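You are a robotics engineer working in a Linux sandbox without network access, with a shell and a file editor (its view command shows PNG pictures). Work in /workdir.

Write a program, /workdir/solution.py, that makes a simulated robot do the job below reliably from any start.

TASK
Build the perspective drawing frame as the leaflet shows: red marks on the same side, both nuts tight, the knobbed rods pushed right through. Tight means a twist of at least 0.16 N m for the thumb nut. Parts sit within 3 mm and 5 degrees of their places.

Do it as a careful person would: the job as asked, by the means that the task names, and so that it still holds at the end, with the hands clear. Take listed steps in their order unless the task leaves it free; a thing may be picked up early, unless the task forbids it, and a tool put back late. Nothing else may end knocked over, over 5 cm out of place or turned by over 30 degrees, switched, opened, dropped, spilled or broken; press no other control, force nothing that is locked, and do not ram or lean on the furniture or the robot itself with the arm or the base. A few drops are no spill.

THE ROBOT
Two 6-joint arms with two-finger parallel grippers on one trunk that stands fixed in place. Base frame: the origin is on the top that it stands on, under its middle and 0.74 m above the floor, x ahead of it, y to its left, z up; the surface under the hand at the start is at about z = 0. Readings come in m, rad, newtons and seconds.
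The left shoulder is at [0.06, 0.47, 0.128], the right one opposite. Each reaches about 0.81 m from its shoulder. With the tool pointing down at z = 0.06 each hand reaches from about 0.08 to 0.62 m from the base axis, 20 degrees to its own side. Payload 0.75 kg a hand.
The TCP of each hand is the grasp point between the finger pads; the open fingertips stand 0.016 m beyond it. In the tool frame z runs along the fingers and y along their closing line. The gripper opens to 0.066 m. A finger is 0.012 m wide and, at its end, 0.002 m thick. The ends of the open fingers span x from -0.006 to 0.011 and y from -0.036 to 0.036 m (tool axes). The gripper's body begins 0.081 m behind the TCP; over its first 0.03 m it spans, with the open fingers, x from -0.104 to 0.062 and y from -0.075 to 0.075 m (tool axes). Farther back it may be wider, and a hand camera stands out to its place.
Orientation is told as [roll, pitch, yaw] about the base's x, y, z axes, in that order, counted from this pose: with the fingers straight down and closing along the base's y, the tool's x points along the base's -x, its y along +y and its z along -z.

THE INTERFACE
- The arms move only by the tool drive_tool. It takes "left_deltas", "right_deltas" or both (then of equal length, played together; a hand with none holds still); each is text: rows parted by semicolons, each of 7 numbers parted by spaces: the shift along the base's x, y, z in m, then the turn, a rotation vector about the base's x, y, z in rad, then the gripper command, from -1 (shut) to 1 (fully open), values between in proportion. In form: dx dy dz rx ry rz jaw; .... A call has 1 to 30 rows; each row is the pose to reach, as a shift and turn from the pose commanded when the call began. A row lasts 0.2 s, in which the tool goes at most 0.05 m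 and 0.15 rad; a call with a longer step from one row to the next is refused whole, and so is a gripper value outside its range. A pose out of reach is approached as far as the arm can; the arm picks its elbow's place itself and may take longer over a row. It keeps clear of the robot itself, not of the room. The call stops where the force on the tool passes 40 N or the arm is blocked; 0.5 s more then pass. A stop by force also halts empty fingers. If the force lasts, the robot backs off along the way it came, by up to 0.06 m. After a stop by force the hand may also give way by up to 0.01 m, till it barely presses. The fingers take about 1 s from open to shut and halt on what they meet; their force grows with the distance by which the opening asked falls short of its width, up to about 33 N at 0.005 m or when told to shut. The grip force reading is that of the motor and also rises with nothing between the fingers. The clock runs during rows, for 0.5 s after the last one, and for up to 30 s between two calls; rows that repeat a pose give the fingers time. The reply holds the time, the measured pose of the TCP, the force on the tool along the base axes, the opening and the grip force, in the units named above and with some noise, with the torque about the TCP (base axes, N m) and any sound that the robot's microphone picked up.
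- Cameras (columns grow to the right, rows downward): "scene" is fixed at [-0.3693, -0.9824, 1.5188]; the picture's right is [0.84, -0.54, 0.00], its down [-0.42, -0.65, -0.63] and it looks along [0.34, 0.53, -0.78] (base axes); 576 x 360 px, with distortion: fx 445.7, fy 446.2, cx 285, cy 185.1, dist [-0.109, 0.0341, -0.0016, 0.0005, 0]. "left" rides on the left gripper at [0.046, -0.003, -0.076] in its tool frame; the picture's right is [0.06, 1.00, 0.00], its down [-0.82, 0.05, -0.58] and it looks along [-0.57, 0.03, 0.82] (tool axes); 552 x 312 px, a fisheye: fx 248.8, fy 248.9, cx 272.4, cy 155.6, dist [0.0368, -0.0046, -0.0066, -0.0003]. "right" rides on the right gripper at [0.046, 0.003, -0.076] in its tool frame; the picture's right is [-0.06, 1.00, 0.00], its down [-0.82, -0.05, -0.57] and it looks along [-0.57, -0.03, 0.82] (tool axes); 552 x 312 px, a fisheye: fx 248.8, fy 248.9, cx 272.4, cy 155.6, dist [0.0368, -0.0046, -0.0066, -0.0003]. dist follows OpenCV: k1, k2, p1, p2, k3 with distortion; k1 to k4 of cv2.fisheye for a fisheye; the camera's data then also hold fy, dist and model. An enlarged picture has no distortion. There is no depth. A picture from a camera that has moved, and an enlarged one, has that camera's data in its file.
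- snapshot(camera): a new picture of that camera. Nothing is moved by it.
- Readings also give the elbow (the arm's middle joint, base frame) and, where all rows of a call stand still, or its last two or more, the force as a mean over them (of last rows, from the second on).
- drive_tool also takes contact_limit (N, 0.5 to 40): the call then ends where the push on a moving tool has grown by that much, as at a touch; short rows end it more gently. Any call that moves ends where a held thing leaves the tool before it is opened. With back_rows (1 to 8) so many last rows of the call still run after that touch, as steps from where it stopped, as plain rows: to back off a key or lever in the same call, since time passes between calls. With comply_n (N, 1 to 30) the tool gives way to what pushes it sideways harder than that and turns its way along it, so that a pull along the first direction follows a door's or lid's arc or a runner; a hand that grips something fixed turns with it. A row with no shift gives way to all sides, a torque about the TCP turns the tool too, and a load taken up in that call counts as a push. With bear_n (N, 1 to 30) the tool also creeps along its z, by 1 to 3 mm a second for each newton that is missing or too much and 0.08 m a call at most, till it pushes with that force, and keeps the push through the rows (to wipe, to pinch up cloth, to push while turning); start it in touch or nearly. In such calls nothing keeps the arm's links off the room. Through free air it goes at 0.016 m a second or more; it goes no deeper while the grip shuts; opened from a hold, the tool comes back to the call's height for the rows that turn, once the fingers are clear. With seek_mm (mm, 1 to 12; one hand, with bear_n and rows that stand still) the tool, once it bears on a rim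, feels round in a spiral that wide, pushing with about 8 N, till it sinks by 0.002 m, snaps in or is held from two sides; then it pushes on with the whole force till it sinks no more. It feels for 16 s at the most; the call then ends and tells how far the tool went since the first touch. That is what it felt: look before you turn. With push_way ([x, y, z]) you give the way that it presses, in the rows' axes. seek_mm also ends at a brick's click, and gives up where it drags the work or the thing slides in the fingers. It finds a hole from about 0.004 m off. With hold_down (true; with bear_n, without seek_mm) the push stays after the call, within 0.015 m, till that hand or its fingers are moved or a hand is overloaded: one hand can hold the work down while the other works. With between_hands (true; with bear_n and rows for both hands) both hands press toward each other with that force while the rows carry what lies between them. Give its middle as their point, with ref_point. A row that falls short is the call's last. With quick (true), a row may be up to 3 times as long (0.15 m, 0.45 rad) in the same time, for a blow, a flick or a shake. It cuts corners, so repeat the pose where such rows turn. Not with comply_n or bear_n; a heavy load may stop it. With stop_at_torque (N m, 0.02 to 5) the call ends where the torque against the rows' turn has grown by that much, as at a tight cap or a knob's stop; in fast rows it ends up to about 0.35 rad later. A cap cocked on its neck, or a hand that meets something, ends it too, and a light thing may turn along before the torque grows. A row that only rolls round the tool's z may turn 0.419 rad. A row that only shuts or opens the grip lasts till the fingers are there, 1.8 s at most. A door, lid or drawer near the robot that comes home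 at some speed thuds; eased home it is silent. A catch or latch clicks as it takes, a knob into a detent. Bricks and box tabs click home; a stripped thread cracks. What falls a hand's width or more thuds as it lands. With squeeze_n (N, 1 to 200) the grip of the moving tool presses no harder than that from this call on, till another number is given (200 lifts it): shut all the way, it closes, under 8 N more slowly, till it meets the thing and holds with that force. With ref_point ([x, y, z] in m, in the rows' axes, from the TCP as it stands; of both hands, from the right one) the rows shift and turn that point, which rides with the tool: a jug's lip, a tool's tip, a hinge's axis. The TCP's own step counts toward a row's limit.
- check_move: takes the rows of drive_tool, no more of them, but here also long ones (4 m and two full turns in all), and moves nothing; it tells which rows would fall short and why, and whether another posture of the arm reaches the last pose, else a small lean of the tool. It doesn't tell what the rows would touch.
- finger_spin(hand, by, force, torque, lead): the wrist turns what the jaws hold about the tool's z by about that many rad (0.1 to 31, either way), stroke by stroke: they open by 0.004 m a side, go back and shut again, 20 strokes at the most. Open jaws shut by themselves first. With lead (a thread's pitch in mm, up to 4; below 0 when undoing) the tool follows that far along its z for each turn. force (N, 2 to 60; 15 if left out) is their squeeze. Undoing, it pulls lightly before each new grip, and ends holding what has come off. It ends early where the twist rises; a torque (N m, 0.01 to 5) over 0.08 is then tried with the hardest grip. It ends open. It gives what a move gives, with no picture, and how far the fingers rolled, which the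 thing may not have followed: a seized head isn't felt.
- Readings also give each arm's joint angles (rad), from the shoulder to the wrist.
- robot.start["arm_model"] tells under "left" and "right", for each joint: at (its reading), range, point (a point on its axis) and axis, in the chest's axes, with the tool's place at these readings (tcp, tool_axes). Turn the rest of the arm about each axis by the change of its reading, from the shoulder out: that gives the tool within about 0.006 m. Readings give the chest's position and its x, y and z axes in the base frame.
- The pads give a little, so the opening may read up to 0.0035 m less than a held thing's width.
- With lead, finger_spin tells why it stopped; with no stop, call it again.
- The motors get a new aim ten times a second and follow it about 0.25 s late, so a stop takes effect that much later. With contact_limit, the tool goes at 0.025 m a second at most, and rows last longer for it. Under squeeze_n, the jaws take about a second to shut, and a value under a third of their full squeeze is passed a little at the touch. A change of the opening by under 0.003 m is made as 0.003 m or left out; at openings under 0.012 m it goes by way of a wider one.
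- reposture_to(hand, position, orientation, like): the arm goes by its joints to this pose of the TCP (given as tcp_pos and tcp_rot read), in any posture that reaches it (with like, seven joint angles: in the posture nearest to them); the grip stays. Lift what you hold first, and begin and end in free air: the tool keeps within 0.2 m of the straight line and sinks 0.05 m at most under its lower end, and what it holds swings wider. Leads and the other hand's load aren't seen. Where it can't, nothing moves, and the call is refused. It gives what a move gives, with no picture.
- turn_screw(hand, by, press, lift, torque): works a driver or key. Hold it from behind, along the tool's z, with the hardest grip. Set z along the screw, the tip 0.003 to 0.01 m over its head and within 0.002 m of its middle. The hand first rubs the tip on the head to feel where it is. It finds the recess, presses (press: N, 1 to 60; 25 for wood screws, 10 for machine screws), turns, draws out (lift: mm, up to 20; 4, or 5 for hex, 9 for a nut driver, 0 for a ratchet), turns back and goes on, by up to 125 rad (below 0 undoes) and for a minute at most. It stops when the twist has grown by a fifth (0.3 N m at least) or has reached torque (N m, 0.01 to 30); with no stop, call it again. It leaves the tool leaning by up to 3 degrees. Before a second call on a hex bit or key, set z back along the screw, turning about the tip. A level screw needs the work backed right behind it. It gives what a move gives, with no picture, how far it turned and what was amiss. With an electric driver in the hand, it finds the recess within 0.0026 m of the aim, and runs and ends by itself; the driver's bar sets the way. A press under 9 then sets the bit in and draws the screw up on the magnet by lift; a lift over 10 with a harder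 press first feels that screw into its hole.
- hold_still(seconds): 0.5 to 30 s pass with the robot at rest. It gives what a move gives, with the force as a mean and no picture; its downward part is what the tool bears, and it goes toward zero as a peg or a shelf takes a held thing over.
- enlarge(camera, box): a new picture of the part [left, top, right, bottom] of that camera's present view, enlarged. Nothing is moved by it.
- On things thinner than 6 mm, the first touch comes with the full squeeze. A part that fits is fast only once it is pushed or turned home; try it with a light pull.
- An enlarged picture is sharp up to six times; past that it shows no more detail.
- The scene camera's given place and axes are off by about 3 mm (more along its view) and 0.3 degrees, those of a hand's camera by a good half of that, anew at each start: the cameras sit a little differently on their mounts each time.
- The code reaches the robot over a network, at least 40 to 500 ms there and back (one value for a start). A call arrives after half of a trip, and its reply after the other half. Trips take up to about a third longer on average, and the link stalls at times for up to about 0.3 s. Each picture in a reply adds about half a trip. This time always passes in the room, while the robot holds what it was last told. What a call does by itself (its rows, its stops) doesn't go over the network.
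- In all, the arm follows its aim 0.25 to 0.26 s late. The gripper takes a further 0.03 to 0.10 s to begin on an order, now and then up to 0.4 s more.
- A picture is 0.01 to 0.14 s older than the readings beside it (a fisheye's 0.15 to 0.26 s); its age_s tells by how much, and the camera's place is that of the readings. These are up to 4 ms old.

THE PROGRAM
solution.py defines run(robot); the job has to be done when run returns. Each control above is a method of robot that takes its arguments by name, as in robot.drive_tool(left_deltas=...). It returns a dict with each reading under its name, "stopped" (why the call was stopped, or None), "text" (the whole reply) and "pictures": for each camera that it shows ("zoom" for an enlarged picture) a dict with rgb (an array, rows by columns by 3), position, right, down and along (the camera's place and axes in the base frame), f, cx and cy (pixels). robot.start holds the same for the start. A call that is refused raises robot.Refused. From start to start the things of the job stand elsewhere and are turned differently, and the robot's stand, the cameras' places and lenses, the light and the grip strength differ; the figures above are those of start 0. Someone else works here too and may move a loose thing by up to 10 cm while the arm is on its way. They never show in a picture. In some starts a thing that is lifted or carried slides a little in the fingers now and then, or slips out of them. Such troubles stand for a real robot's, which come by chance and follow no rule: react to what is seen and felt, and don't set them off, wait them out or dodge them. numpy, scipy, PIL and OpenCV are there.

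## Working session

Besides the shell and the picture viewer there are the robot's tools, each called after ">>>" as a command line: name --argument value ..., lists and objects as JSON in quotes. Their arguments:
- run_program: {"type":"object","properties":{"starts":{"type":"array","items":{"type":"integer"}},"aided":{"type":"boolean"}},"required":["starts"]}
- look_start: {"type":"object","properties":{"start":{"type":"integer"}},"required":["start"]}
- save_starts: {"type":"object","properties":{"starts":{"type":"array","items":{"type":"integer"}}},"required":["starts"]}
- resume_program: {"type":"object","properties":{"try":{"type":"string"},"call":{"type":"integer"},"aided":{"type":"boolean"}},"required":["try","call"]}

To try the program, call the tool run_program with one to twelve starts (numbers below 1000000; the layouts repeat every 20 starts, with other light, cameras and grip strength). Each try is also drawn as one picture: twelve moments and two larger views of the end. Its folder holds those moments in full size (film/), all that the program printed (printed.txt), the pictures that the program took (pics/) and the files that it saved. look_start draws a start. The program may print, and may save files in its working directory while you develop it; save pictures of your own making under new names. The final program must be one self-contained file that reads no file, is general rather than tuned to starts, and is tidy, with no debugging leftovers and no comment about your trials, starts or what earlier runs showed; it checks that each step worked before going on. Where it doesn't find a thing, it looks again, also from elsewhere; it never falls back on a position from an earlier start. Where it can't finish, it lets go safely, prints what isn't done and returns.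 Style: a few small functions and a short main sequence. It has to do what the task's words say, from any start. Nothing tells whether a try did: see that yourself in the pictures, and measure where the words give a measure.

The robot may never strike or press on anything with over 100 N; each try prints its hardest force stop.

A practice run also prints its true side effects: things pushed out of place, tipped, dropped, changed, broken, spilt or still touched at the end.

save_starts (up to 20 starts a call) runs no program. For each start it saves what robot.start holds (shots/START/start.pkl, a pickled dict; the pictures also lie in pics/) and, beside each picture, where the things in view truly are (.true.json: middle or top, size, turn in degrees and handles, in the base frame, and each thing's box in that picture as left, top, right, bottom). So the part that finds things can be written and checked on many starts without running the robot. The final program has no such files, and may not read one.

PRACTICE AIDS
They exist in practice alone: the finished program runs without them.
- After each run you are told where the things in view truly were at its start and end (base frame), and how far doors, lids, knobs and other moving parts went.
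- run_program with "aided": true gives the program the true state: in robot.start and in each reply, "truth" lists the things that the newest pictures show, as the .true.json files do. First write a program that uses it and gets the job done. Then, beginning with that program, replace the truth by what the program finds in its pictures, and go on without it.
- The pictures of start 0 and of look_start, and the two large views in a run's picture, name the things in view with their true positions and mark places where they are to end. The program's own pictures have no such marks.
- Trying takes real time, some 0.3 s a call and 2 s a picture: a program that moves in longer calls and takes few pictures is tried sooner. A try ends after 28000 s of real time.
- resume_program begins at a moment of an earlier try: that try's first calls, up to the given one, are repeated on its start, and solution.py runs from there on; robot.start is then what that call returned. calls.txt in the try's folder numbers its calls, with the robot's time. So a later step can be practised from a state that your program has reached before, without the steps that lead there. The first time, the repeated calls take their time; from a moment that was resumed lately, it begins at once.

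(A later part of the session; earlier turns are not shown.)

>>> run_program --starts '[240,241,242,243,244,245,246,247,248,249]' --aided true

```text
start 240: the program ran to its end; ended at 1628 s after 652 calls; force stops 5, the hardest at 49 N; side effects: none; picture: runs/028_start240/film.png
truly, at the start (base frame, m): weighted base board middle [0.271, -0.028, 0.019], turned 1.0 degrees; drilled upright middle [0.37, 0.285, 0.09], turned -91.0 degrees; drilled upright middle [0.369, 0.22, 0.09], turned -91.0 degrees; plain grid rod middle [0.298, 0.289, 0.085], turned -91.0 degrees; plain grid rod middle [0.297, 0.244, 0.085], turned -91.0 degrees; plain grid rod middle [0.296, 0.199, 0.085], turned -91.0 degrees; sight post middle [0.213, 0.323, 0.031], turned -69.0 degrees; peep sight middle [0.297, 0.151, 0.043], turned -91.0 degrees; knobbed grid rod middle [0.34, -0.387, 0.02], turned 170.0 degrees; knobbed grid rod middle [0.389, -0.395, 0.02], turned 170.0 degrees; head rail middle [0.145, -0.246, 0.008], turned 132.0 degrees; thumb nut middle [0.443, -0.135, 0.009], turned 166.0 degrees; thumb nut middle [0.472, -0.278, 0.009], turned -139.0 degrees; drilled stand middle [0.334, 0.215, 0.015], turned -91.0 degrees; leaflet middle [0.622, -0.15, 0.133], turned -95.0 degrees; notched rest middle [0.365, -0.388, 0.012], turned -99.0 degrees
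truly, at the end (base frame, m): weighted base board middle [0.231, -0.047, 0.019], turned -96.0 degrees; drilled upright middle [0.287, -0.145, 0.097], turned -97.0 degrees; drilled upright middle [0.305, 0.036, 0.097], turned -96.0 degrees; plain grid rod middle [0.301, -0.095, 0.092], turned -15.0 degrees; plain grid rod middle [0.309, -0.015, 0.092], turned 171.0 degrees; plain grid rod middle [0.305, -0.055, 0.092], turned 157.0 degrees; sight post middle [0.213, 0.323, 0.031], turned -69.0 degrees; peep sight middle [0.297, 0.151, 0.043], turned -91.0 degrees; knobbed grid rod middle [0.34, -0.387, 0.02], turned 170.0 degrees; knobbed grid rod middle [0.389, -0.395, 0.02], turned 170.0 degrees; head rail middle [0.3, -0.055, 0.165], turned -96.0 degrees; thumb nut middle [0.287, -0.145, 0.182], turned -139.0 degrees; thumb nut middle [0.305, 0.035, 0.185], turned 134.0 degrees; notched rest middle [0.365, -0.388, 0.012], turned -99.0 degrees; drilled stand middle [0.333, 0.215, 0.015], turned -91.0 degrees
Not done: the nut cannot be gripped to push it home

start 241: the program ran to its end; ended at 1765 s after 675 calls; force stops 0; side effects: none; picture: runs/028_start241/film.png
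truly, at the start (base frame, m): weighted base board middle [0.309, 0.025, 0.019], turned -92.0 degrees; drilled upright middle [0.291, 0.362, 0.09], turned -106.0 degrees; drilled upright middle [0.273, 0.299, 0.09], turned -106.0 degrees; plain grid rod middle [0.222, 0.384, 0.085], turned -106.0 degrees; plain grid rod middle [0.21, 0.341, 0.085], turned -106.0 degrees; plain grid rod middle [0.198, 0.297, 0.085], turned -106.0 degrees; sight post middle [0.371, 0.189, 0.031], turned 121.0 degrees; peep sight middle [0.187, 0.25, 0.043], turned -106.0 degrees; knobbed grid rod middle [0.221, -0.251, 0.02], turned 164.0 degrees; knobbed grid rod middle [0.269, -0.264, 0.02], turned 164.0 degrees; head rail middle [0.132, -0.128, 0.008], turned -95.0 degrees; thumb nut middle [0.346, -0.181, 0.009], turned 34.0 degrees; thumb nut middle [0.368, -0.232, 0.009], turned -156.0 degrees; notched rest middle [0.246, -0.254, 0.012], turned -106.0 degrees; drilled stand middle [0.238, 0.304, 0.015], turned -106.0 degrees; leaflet middle [0.583, 0.017, 0.133], turned -90.0 degrees
truly, at the end (base frame, m): weighted base board middle [0.242, 0.026, 0.019], turned -88.0 degrees; drilled upright middle [0.311, -0.062, 0.097], turned -89.0 degrees; drilled upright middle [0.303, 0.119, 0.097], turned -89.0 degrees; plain grid rod middle [0.319, -0.011, 0.092], turned -33.0 degrees; plain grid rod middle [0.317, 0.03, 0.092], turned 67.0 degrees; plain grid rod middle [0.315, 0.069, 0.092], turned -59.0 degrees; sight post middle [0.167, 0.023, 0.042], turned -88.0 degrees; peep sight middle [0.167, 0.023, 0.085], turned 92.0 degrees; knobbed grid rod middle [0.307, 0.024, 0.116], turned 179.0 degrees; knobbed grid rod middle [0.308, 0.024, 0.076], turned 179.0 degrees;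 head rail middle [0.311, 0.029, 0.165], turned -87.0 degrees; thumb nut middle [0.303, 0.119, 0.182], turned 179.0 degrees; thumb nut middle [0.311, -0.062, 0.181], turned -95.0 degrees; drilled stand middle [0.239, 0.304, 0.015], turned -105.0 degrees; notched rest middle [0.241, -0.254, 0.012], turned -106.0 degrees

start 242: the program ran to its end; ended at 266 s after 67 calls; force stops 0; side effects: none; picture: runs/028_start242/film.png
truly, at the start (base frame, m): weighted base board middle [0.334, -0.016, 0.019], turned -81.0 degrees; drilled upright middle [0.275, 0.359, 0.09], turned -57.0 degrees; drilled upright middle [0.31, 0.305, 0.09], turned -57.0 degrees; plain grid rod middle [0.213, 0.322, 0.085], turned -57.0 degrees; plain grid rod middle [0.237, 0.285, 0.085], turned -57.0 degrees; plain grid rod middle [0.262, 0.247, 0.085], turned -57.0 degrees; sight post middle [0.508, 0.033, 0.031], turned 1.0 degrees; peep sight middle [0.29, 0.208, 0.043], turned -57.0 degrees; knobbed grid rod middle [0.334, -0.307, 0.02], turned -171.0 degrees; knobbed grid rod middle [0.384, -0.299, 0.02], turned -171.0 degrees; head rail middle [0.118, -0.235, 0.008], turned 95.0 degrees; thumb nut middle [0.468, -0.188, 0.009], turned 154.0 degrees; thumb nut middle [0.505, -0.277, 0.009], turned 102.0 degrees; notched rest middle [0.359, -0.3, 0.012], turned -81.0 degrees; drilled stand middle [0.284, 0.282, 0.015], turned -57.0 degrees; leaflet middle [0.643, -0.002, 0.133], turned -91.0 degrees
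truly, at the end (base frame, m): weighted base board middle [0.334, -0.016, 0.019], turned -81.0 degrees; drilled upright middle [0.275, 0.359, 0.09], turned -57.0 degrees; drilled upright middle [0.31, 0.305, 0.09], turned -57.0 degrees; plain grid rod middle [0.213, 0.322, 0.085], turned -57.0 degrees; plain grid rod middle [0.237, 0.285, 0.085], turned -57.0 degrees; plain grid rod middle [0.262, 0.247, 0.085], turned -57.0 degrees; sight post middle [0.508, 0.033, 0.031], turned 1.0 degrees; peep sight middle [0.29, 0.208, 0.043], turned -57.0 degrees; knobbed grid rod middle [0.334, -0.307, 0.02], turned -171.0 degrees; knobbed grid rod middle [0.384, -0.299, 0.02], turned -171.0 degrees; head rail middle [0.118, -0.235, 0.008], turned 95.0 degrees; thumb nut middle [0.468, -0.188, 0.009], turned 154.0 degrees; thumb nut middle [0.505, -0.277, 0.009], turned 102.0 degrees; drilled stand middle [0.284, 0.282, 0.015], turned -57.0 degrees; notched rest middle [0.359, -0.3, 0.012], turned -81.0 degrees
Not done: not found: post

start 243: the program ran to its end; ended at 1545 s after 677 calls; force stops 4, the hardest at 52 N; side effects: none; picture: runs/028_start243/film.png
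truly, at the start (base frame, m): weighted base board middle [0.384, 0.043, 0.019], turned 177.0 degrees; drilled upright middle [0.252, 0.345, 0.09], turned -90.0 degrees; drilled upright middle [0.252, 0.28, 0.09], turned -90.0 degrees; plain grid rod middle [0.18, 0.348, 0.085], turned -90.0 degrees; plain grid rod middle [0.18, 0.303, 0.085], turned -90.0 degrees; plain grid rod middle [0.18, 0.258, 0.085], turned -90.0 degrees; sight post middle [0.47, 0.186, 0.031], turned 11.0 degrees; peep sight middle [0.183, 0.21, 0.043], turned -90.0 degrees; knobbed grid rod middle [0.315, -0.229, 0.02], turned -177.0 degrees; knobbed grid rod middle [0.365, -0.225, 0.02], turned -177.0 degrees; head rail middle [0.178, -0.237, 0.008], turned -140.0 degrees; thumb nut middle [0.427, -0.106, 0.009], turned 26.0 degrees; thumb nut middle [0.542, -0.184, 0.009], turned -160.0 degrees; notched rest middle [0.339, -0.224, 0.012], turned -86.0 degrees; drilled stand middle [0.217, 0.275, 0.015], turned -90.0 degrees; leaflet middle [0.645, 0.146, 0.133], turned -91.0 degrees
truly, at the end (base frame, m): weighted base board middle [0.21, 0.026, 0.019], turned -96.0 degrees; drilled upright middle [0.264, -0.072, 0.097], turned -99.0 degrees; drilled upright middle [0.285, 0.109, 0.097], turned -97.0 degrees; plain grid rod middle [0.289, 0.058, 0.092], turned -94.0 degrees; plain grid rod middle [0.285, 0.018, 0.092], turned -30.0 degrees; plain grid rod middle [0.28, -0.022, 0.092], turned 17.0 degrees; sight post middle [0.47, 0.186, 0.031], turned 11.0 degrees; peep sight middle [0.182, 0.21, 0.043], turned -89.0 degrees; knobbed grid rod middle [0.315, -0.229, 0.02], turned -177.0 degrees; knobbed grid rod middle [0.365, -0.225, 0.02], turned -177.0 degrees; head rail middle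 [0.279, 0.018, 0.165], turned -96.0 degrees; thumb nut middle [0.264, -0.072, 0.181], turned 70.0 degrees; thumb nut middle [0.152, 0.039, 0.035], turned 61.0 degrees; drilled stand middle [0.217, 0.275, 0.015], turned -89.0 degrees; notched rest middle [0.339, -0.224, 0.012], turned -86.0 degrees
Not done: lost: nut

start 244: the program ran to its end; ended at 424 s after 193 calls; force stops 8, the hardest at 42 N; side effects: df upright0 is still touched; picture: runs/028_start244/film.png
truly, at the start (base frame, m): weighted base board middle [0.226, 0.078, 0.019], turned -28.0 degrees; drilled upright middle [0.293, 0.442, 0.09], turned -55.0 degrees; drilled upright middle [0.33, 0.389, 0.09], turned -55.0 degrees; plain grid rod middle [0.232, 0.403, 0.085], turned -55.0 degrees; plain grid rod middle [0.258, 0.366, 0.085], turned -55.0 degrees; plain grid rod middle [0.283, 0.329, 0.085], turned -55.0 degrees; sight post middle [0.444, 0.126, 0.031], turned -110.0 degrees; peep sight middle [0.312, 0.291, 0.043], turned -55.0 degrees; knobbed grid rod middle [0.31, -0.225, 0.02], turned 175.0 degrees; knobbed grid rod middle [0.36, -0.229, 0.02], turned 175.0 degrees; head rail middle [0.186, -0.225, 0.008], turned -108.0 degrees; thumb nut middle [0.454, -0.097, 0.009], turned -21.0 degrees; thumb nut middle [0.519, -0.143, 0.009], turned -116.0 degrees; notched rest middle [0.335, -0.224, 0.012], turned -95.0 degrees; drilled stand middle [0.304, 0.365, 0.015], turned -55.0 degrees; leaflet middle [0.586, 0.153, 0.133], turned -89.0 degrees
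truly, at the end (base frame, m): weighted base board middle [0.234, 0.039, 0.019], turned -89.0 degrees; drilled upright middle [0.317, 0.449, 0.158], turned -52.0 degrees; drilled upright middle [0.33, 0.389, 0.09], turned -55.0 degrees; plain grid rod middle [0.232, 0.403, 0.085], turned -55.0 degrees; plain grid rod middle [0.258, 0.366, 0.085], turned -55.0 degrees; plain grid rod middle [0.283, 0.329, 0.085], turned -55.0 degrees; sight post middle [0.444, 0.126, 0.031], turned -110.0 degrees; peep sight middle [0.312, 0.291, 0.043], turned -55.0 degrees; knobbed grid rod middle [0.31, -0.225, 0.02], turned 175.0 degrees; knobbed grid rod middle [0.36, -0.229, 0.02], turned 175.0 degrees; head rail middle [0.186, -0.225, 0.008], turned -108.0 degrees; thumb nut middle [0.454, -0.097, 0.009], turned -21.0 degrees; thumb nut middle [0.519, -0.143, 0.009], turned -116.0 degrees; drilled stand middle [0.304, 0.365, 0.015], turned -55.0 degrees; notched rest middle [0.335, -0.224, 0.012], turned -95.0 degrees; leaflet middle [0.586, 0.153, 0.133], turned -89.0 degrees
Not done: the upright or its seat cannot be seen
The hand is not clear: the upright or its seat cannot be seen

start 245: the program ran to its end; ended at 1006 s after 451 calls; force stops 1, the hardest at 47 N; side effects: none; picture: runs/028_start245/film.png
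truly, at the start (base frame, m): weighted base board middle [0.342, 0.003, 0.019], turned -91.0 degrees; drilled upright middle [0.354, 0.362, 0.09], turned -98.0 degrees; drilled upright middle [0.345, 0.297, 0.09], turned -98.0 degrees; plain grid rod middle [0.283, 0.375, 0.085], turned -98.0 degrees; plain grid rod middle [0.277, 0.33, 0.085], turned -98.0 degrees; plain grid rod middle [0.271, 0.286, 0.085], turned -98.0 degrees; sight post middle [0.212, 0.254, 0.031], turned 94.0 degrees; peep sight middle [0.266, 0.238, 0.043], turned -98.0 degrees; knobbed grid rod middle [0.325, -0.323, 0.02], turned 171.0 degrees; knobbed grid rod middle [0.374, -0.33, 0.02], turned 171.0 degrees; head rail middle [0.169, -0.274, 0.008], turned -75.0 degrees; thumb nut middle [0.372, -0.174, 0.009], turned 70.0 degrees; thumb nut middle [0.456, -0.153, 0.009], turned 141.0 degrees; drilled stand middle [0.31, 0.297, 0.015], turned -98.0 degrees; notched rest middle [0.35, -0.323, 0.012], turned -98.0 degrees; leaflet middle [0.656, 0.005, 0.133], turned -90.0 degrees
truly, at the end (base frame, m): weighted base board middle [0.241, 0.015, 0.019], turned -87.0 degrees; drilled upright middle [0.311, -0.073, 0.097], turned -86.0 degrees; drilled upright middle [0.301, 0.109, 0.097], turned -86.0 degrees; plain grid rod middle [0.317, -0.02, 0.092], turned 89.0 degrees; plain grid rod middle [0.314, 0.015, 0.092], turned 33.0 degrees; plain grid rod middle [0.313, 0.062, 0.092], turned -87.0 degrees; sight post middle [0.212, 0.254, 0.031], turned 94.0 degrees; peep sight middle [0.266, 0.238, 0.043], turned -98.0 degrees; knobbed grid rod middle [0.325, -0.323, 0.02], turned 171.0 degrees; knobbed grid rod middle [0.374, -0.33, 0.02], turned 171.0 degrees; head rail middle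 [0.162, -0.274, 0.008], turned -85.0 degrees; thumb nut middle [0.372, -0.174, 0.009], turned 70.0 degrees; thumb nut middle [0.456, -0.153, 0.009], turned 141.0 degrees; drilled stand middle [0.31, 0.297, 0.015], turned -98.0 degrees; notched rest middle [0.35, -0.323, 0.012], turned -98.0 degrees
Not done: the right arm was stopped: stopped in row 13 (right hand): the force on the tool passed its limit at 47 N (the readings are from after the stop); the commanded pose is now the measured one

start 246: the program ran to its end; ended at 1529 s after 557 calls; force stops 7, the hardest at 41 N; side effects: none; picture: runs/028_start246/film.png
truly, at the start (base frame, m): weighted base board middle [0.361, -0.023, 0.019], turned -89.0 degrees; drilled upright middle [0.412, 0.36, 0.09], turned -82.0 degrees; drilled upright middle [0.422, 0.295, 0.09], turned -82.0 degrees; plain grid rod middle [0.341, 0.352, 0.085], turned -82.0 degrees; plain grid rod middle [0.347, 0.308, 0.085], turned -82.0 degrees; plain grid rod middle [0.353, 0.263, 0.085], turned -82.0 degrees; sight post middle [0.183, -0.083, 0.031], turned 15.0 degrees; peep sight middle [0.362, 0.216, 0.043], turned -82.0 degrees; knobbed grid rod middle [0.362, -0.316, 0.02], turned -173.0 degrees; knobbed grid rod middle [0.411, -0.309, 0.02], turned -173.0 degrees; head rail middle [0.099, -0.204, 0.008], turned -69.0 degrees; thumb nut middle [0.499, -0.174, 0.009], turned -58.0 degrees; thumb nut middle [0.533, -0.322, 0.009], turned 93.0 degrees; drilled stand middle [0.388, 0.285, 0.015], turned -82.0 degrees; notched rest middle [0.386, -0.31, 0.012], turned -82.0 degrees; leaflet middle [0.64, -0.068, 0.133], turned -88.0 degrees
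truly, at the end (base frame, m): weighted base board middle [0.213, 0.066, 0.019], turned -88.0 degrees; drilled upright middle [0.281, -0.023, 0.097], turned -88.0 degrees; drilled upright middle [0.275, 0.159, 0.097], turned -88.0 degrees; plain grid rod middle [0.22, 0.468, 0.002], turned -141.0 degrees; plain grid rod middle [0.348, 0.307, 0.085], turned -83.0 degrees; plain grid rod middle [0.359, -0.008, 0.002], turned 20.0 degrees; sight post middle [0.183, -0.083, 0.031], turned 15.0 degrees; peep sight middle [0.361, 0.216, 0.043], turned -82.0 degrees; knobbed grid rod middle [0.362, -0.316, 0.02], turned -173.0 degrees; knobbed grid rod middle [0.411, -0.309, 0.02], turned -173.0 degrees; head rail middle [0.099, -0.204, 0.008], turned -69.0 degrees; thumb nut middle [0.499, -0.174, 0.009], turned -58.0 degrees; thumb nut middle [0.533, -0.322, 0.009], turned 93.0 degrees; notched rest middle [0.386, -0.31, 0.012], turned -82.0 degrees; drilled stand middle [0.387, 0.285, 0.015], turned -83.0 degrees
Not done: the rod is not where it was

start 247: the program ran to its end; ended at 1573 s after 653 calls; force stops 19, the hardest at 62 N; side effects: none; picture: runs/028_start247/film.png
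truly, at the start (base frame, m): weighted base board middle [0.247, 0.069, 0.019], turned -13.0 degrees; drilled upright middle [0.474, 0.381, 0.09], turned -104.0 degrees; drilled upright middle [0.459, 0.318, 0.09], turned -104.0 degrees; plain grid rod middle [0.405, 0.401, 0.085], turned -104.0 degrees; plain grid rod middle [0.394, 0.357, 0.085], turned -104.0 degrees; plain grid rod middle [0.383, 0.314, 0.085], turned -104.0 degrees; sight post middle [0.258, 0.476, 0.031], turned -58.0 degrees; peep sight middle [0.374, 0.267, 0.043], turned -104.0 degrees; knobbed grid rod middle [0.339, -0.227, 0.02], turned -156.0 degrees; knobbed grid rod middle [0.385, -0.206, 0.02], turned -156.0 degrees; head rail middle [0.146, -0.204, 0.008], turned 105.0 degrees; thumb nut middle [0.46, -0.041, 0.009], turned 31.0 degrees; thumb nut middle [0.476, -0.103, 0.009], turned 148.0 degrees; drilled stand middle [0.423, 0.321, 0.015], turned -104.0 degrees; notched rest middle [0.361, -0.214, 0.012], turned -65.0 degrees; leaflet middle [0.652, 0.062, 0.133], turned -89.0 degrees
truly, at the end (base frame, m): weighted base board middle [0.201, 0.142, 0.019], turned -49.0 degrees; drilled upright middle [0.312, 0.114, 0.098], turned -49.0 degrees; drilled upright middle [0.191, 0.254, 0.097], turned -49.0 degrees; plain grid rod middle [0.375, 0.396, 0.085], turned -105.0 degrees; plain grid rod middle [0.288, 0.161, 0.092], turned -29.0 degrees; plain grid rod middle [0.266, 0.172, 0.082], turned -47.0 degrees; sight post middle [0.258, 0.476, 0.031], turned -58.0 degrees; peep sight middle [0.343, 0.263, 0.043], turned -105.0 degrees; knobbed grid rod middle [0.339, -0.227, 0.02], turned -156.0 degrees; knobbed grid rod middle [0.385, -0.206, 0.02], turned -156.0 degrees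; head rail middle [0.146, -0.204, 0.008], turned 105.0 degrees; thumb nut middle [0.46, -0.041, 0.009], turned 31.0 degrees; thumb nut middle [0.476, -0.103, 0.009], turned 148.0 degrees; drilled stand middle [0.394, 0.317, 0.015], turned -105.0 degrees; notched rest middle [0.361, -0.214, 0.012], turned -65.0 degrees
Not done: the fingers missed the rod

start 248: the program ran to its end; ended at 1978 s after 697 calls; force stops 4, the hardest at 44 N; side effects: none; picture: runs/028_start248/film.png
truly, at the start (base frame, m): weighted base board middle [0.371, -0.044, 0.019], turned 10.0 degrees; drilled upright middle [0.404, 0.27, 0.09], turned -91.0 degrees; drilled upright middle [0.403, 0.205, 0.09], turned -91.0 degrees; plain grid rod middle [0.332, 0.274, 0.085], turned -91.0 degrees; plain grid rod middle [0.332, 0.229, 0.085], turned -91.0 degrees; plain grid rod middle [0.331, 0.184, 0.085], turned -91.0 degrees; sight post middle [0.182, 0.154, 0.031], turned -60.0 degrees; peep sight middle [0.332, 0.136, 0.043], turned -91.0 degrees; knobbed grid rod middle [0.315, -0.37, 0.02], turned 176.0 degrees; knobbed grid rod middle [0.365, -0.373, 0.02], turned 176.0 degrees; head rail middle [0.219, -0.334, 0.008], turned -79.0 degrees; thumb nut middle [0.477, -0.239, 0.009], turned -95.0 degrees; thumb nut middle [0.605, -0.367, 0.009], turned -73.0 degrees; drilled stand middle [0.368, 0.2, 0.015], turned -91.0 degrees; notched rest middle [0.34, -0.368, 0.012], turned -93.0 degrees; leaflet middle [0.651, -0.052, 0.133], turned -91.0 degrees
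truly, at the end (base frame, m): weighted base board middle [0.194, -0.025, 0.019], turned -79.0 degrees; drilled upright middle [0.275, -0.103, 0.097], turned -82.0 degrees; drilled upright middle [0.242, 0.076, 0.097], turned -79.0 degrees; plain grid rod middle [0.268, -0.012, 0.092], turned -80.0 degrees; plain grid rod middle [0.261, 0.028, 0.092], turned -80.0 degrees; plain grid rod middle [0.276, -0.051, 0.092], turned 151.0 degrees; sight post middle [0.182, 0.154, 0.031], turned -60.0 degrees; peep sight middle [0.332, 0.136, 0.043], turned -91.0 degrees; knobbed grid rod middle [0.315, -0.37, 0.02], turned 176.0 degrees; knobbed grid rod middle [0.365, -0.373, 0.02], turned 176.0 degrees; head rail middle [0.262, -0.013, 0.165], turned -80.0 degrees; thumb nut middle [0.275, -0.103, 0.181], turned -66.0 degrees; thumb nut middle [0.605, -0.367, 0.009], turned -73.0 degrees; notched rest middle [0.34, -0.368, 0.012], turned -93.0 degrees; drilled stand middle [0.368, 0.2, 0.015], turned -91.0 degrees
Not done: the right arm was stopped: stopped in row 5 (right hand): the force on the tool passed its limit at 40 N (the readings are from after the stop); the commanded pose is now the measured one

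start 249: the program ran to its end; ended at 1006 s after 339 calls; force stops 0; side effects: none; picture: runs/028_start249/film.png
truly, at the start (base frame, m): weighted base board middle [0.308, 0.022, 0.019], turned -97.0 degrees; drilled upright middle [0.42, 0.358, 0.09], turned -107.0 degrees; drilled upright middle [0.401, 0.296, 0.09], turned -107.0 degrees; plain grid rod middle [0.352, 0.382, 0.085], turned -107.0 degrees; plain grid rod middle [0.339, 0.339, 0.085], turned -107.0 degrees; plain grid rod middle [0.326, 0.295, 0.085], turned -107.0 degrees; sight post middle [0.145, 0.29, 0.031], turned -136.0 degrees; peep sight middle [0.314, 0.249, 0.043], turned -107.0 degrees; knobbed grid rod middle [0.29, -0.267, 0.02], turned 174.0 degrees; knobbed grid rod middle [0.34, -0.272, 0.02], turned 174.0 degrees; head rail middle [0.102, -0.236, 0.008], turned -101.0 degrees; thumb nut middle [0.421, -0.163, 0.009], turned 69.0 degrees; thumb nut middle [0.51, -0.153, 0.009], turned 147.0 degrees; notched rest middle [0.315, -0.266, 0.012], turned -96.0 degrees; drilled stand middle [0.366, 0.301, 0.015], turned -107.0 degrees; leaflet middle [0.592, 0.096, 0.133], turned -87.0 degrees
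truly, at the end (base frame, m): weighted base board middle [0.22, 0.026, 0.019], turned -92.0 degrees; drilled upright middle [0.282, -0.067, 0.097], turned -92.0 degrees; drilled upright middle [0.288, 0.115, 0.097], turned -92.0 degrees; plain grid rod middle [0.292, -0.013, 0.092], turned -95.0 degrees; plain grid rod middle [0.295, 0.024, 0.092], turned 66.0 degrees; plain grid rod middle [0.427, 0.15, 0.003], turned -165.0 degrees; sight post middle [0.145, 0.29, 0.031], turned -136.0 degrees; peep sight middle [0.314, 0.249, 0.043], turned -107.0 degrees; knobbed grid rod middle [0.29, -0.267, 0.02], turned 174.0 degrees; knobbed grid rod middle [0.34, -0.272, 0.02], turned 174.0 degrees; head rail middle [0.102, -0.236, 0.008], turned -101.0 degrees; thumb nut middle [0.421, -0.163, 0.009], turned 69.0 degrees; notched rest middle [0.315, -0.266, 0.012], turned -96.0 degrees; drilled stand middle [0.366, 0.301, 0.015], turned -107.0 degrees
Not done: no way is found to bring a rod to its seat
```

```bash
cd /workdir; for d in runs/028*; do echo "== $d"; grep "TROUBLE\|GONE\|NOT FOUND\|INSPECT\|Error\|TOO HIGH" $d/trace.txt | awk '{k=$1; if(k!=l)print; l=k}' | cut -c1-125 | head -9; done
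```

```text
== runs/028_start240
[121 454s] TROUBLE in pull the board is not where it was
[523 1392s] TROUBLE in install the left arm was stopped: stopped in row 10 (left hand): the force on the tool passed its limi
[553 1437s] TROUBLE in push_home the nut cannot be gripped to push it home
[594 1519s] TROUBLE in fetch the fingers missed the nut
[622 1573s] TROUBLE in push_home the nut cannot be gripped to push it home
[651 1626s] TROUBLE in push_home the nut cannot be gripped to push it home
== runs/028_start241
[34 107s] finds -> nut NOT FOUND
[38 116s] finds -> nut NOT FOUND
[673 1755s] INSPECT upr(-0.3 0.1 0.2) upr(0.1 -0.1 0.1) rod(-0.6 0.2 -0.1) rod(3.1 -1.4 -0.1) rod(0.1 -0.3 -0.0) pee(0.1 -0.3
== runs/028_start242
[38 155s] finds -> post NOT FOUND
[66 259s] finds -> post NOT FOUND
== runs/028_start243
[40 125s] finds -> nut NOT FOUND
[44 161s] finds -> post NOT FOUND
[82 272s] TROUBLE in pull the board is not where it was
[109 316s] stays -> board GONE
[449 1011s] TROUBLE in install a pose is out of the right arm's reach
[623 1408s] TROUBLE in fetch the nut is not where it was
[650 1453s] stays -> nut GONE
[676 1524s] stays -> nut GONE
== runs/028_start244
[186 408s] TROUBLE in line_up a pose is out of the left arm's reach
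[188 411s] TROUBLE in install a pose is out of the left arm's reach
[191 422s] TROUBLE in recover the upright or its seat cannot be seen
== runs/028_start245
[195 420s] TROUBLE in pull the board is not where it was
[222 465s] stays -> board GONE
[252 565s] TROUBLE in pull the board is not where it was
[279 613s] stays -> board GONE
[438 972s] TROUBLE in install the rail does not go into its seat
[439 974s] TROUBLE in install the rail cannot be brought to its seat as it is held
[442 986s] TROUBLE in put_down the right arm was stopped: stopped in row 13 (right hand): the force on the tool passed its li
== runs/028_start246
[62 226s] TROUBLE in pull the board is not where it was
[326 912s] TROUBLE in fetch the left arm was stopped: stopped in row 12 (left hand): the force on the tool passed its limit a
[393 1088s] TROUBLE in install the rod or its seat cannot be seen
[420 1147s] stays -> rod GONE
[450 1244s] TROUBLE in install the rod is not where it was
[477 1302s] stays -> rod GONE
[489 1356s] TROUBLE in fetch the fingers missed the rod
[521 1438s] TROUBLE in fetch the rod is not where it was
[556 1524s] TROUBLE in fetch the rod is not where it was
== runs/028_start247
[375 831s] TROUBLE in fetch the rod is not where it was
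[402 886s] stays -> rod GONE
[522 1227s] TROUBLE in fetch the rod is not where it was
[555 1308s] TROUBLE in fetch the rod is not where it was
[584 1376s] TROUBLE in install no way is found to bring a rod to its seat
[613 1459s] TROUBLE in install no way is found to bring a rod to its seat
[651 1565s] TROUBLE in fetch the fingers missed the rod
== runs/028_start248
[360 1161s] TROUBLE in install a pose is out of the right arm's reach
[417 1295s] TROUBLE in fetch the fingers missed the nut
[557 1632s] TROUBLE in fetch the fingers missed the nut
[597 1736s] TROUBLE in fetch the fingers missed the nut
[626 1796s] stays -> nut GONE
[640 1856s] TROUBLE in fetch the fingers missed the nut
[677 1936s] TROUBLE in fetch the nut is not where it was
[695 1969s] TROUBLE in recover the right arm was stopped: stopped in row 5 (right hand): the force on the tool passed its lim
== runs/028_start249
[62 208s] TROUBLE in pull the board is not where it was
[90 272s] stays -> board GONE
[223 622s] TROUBLE in install the left arm was stopped: stopped in row 22 (left hand): the held thing left the tool; the comm
[250 677s] stays -> rod GONE
[251 702s] TROUBLE in install no way is found to bring a rod to its seat
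[280 794s] TROUBLE in install no way is found to bring a rod to its seat
[309 887s] TROUBLE in install no way is found to bring a rod to its seat
[338 978s] TROUBLE in install no way is found to bring a rod to its seat
```

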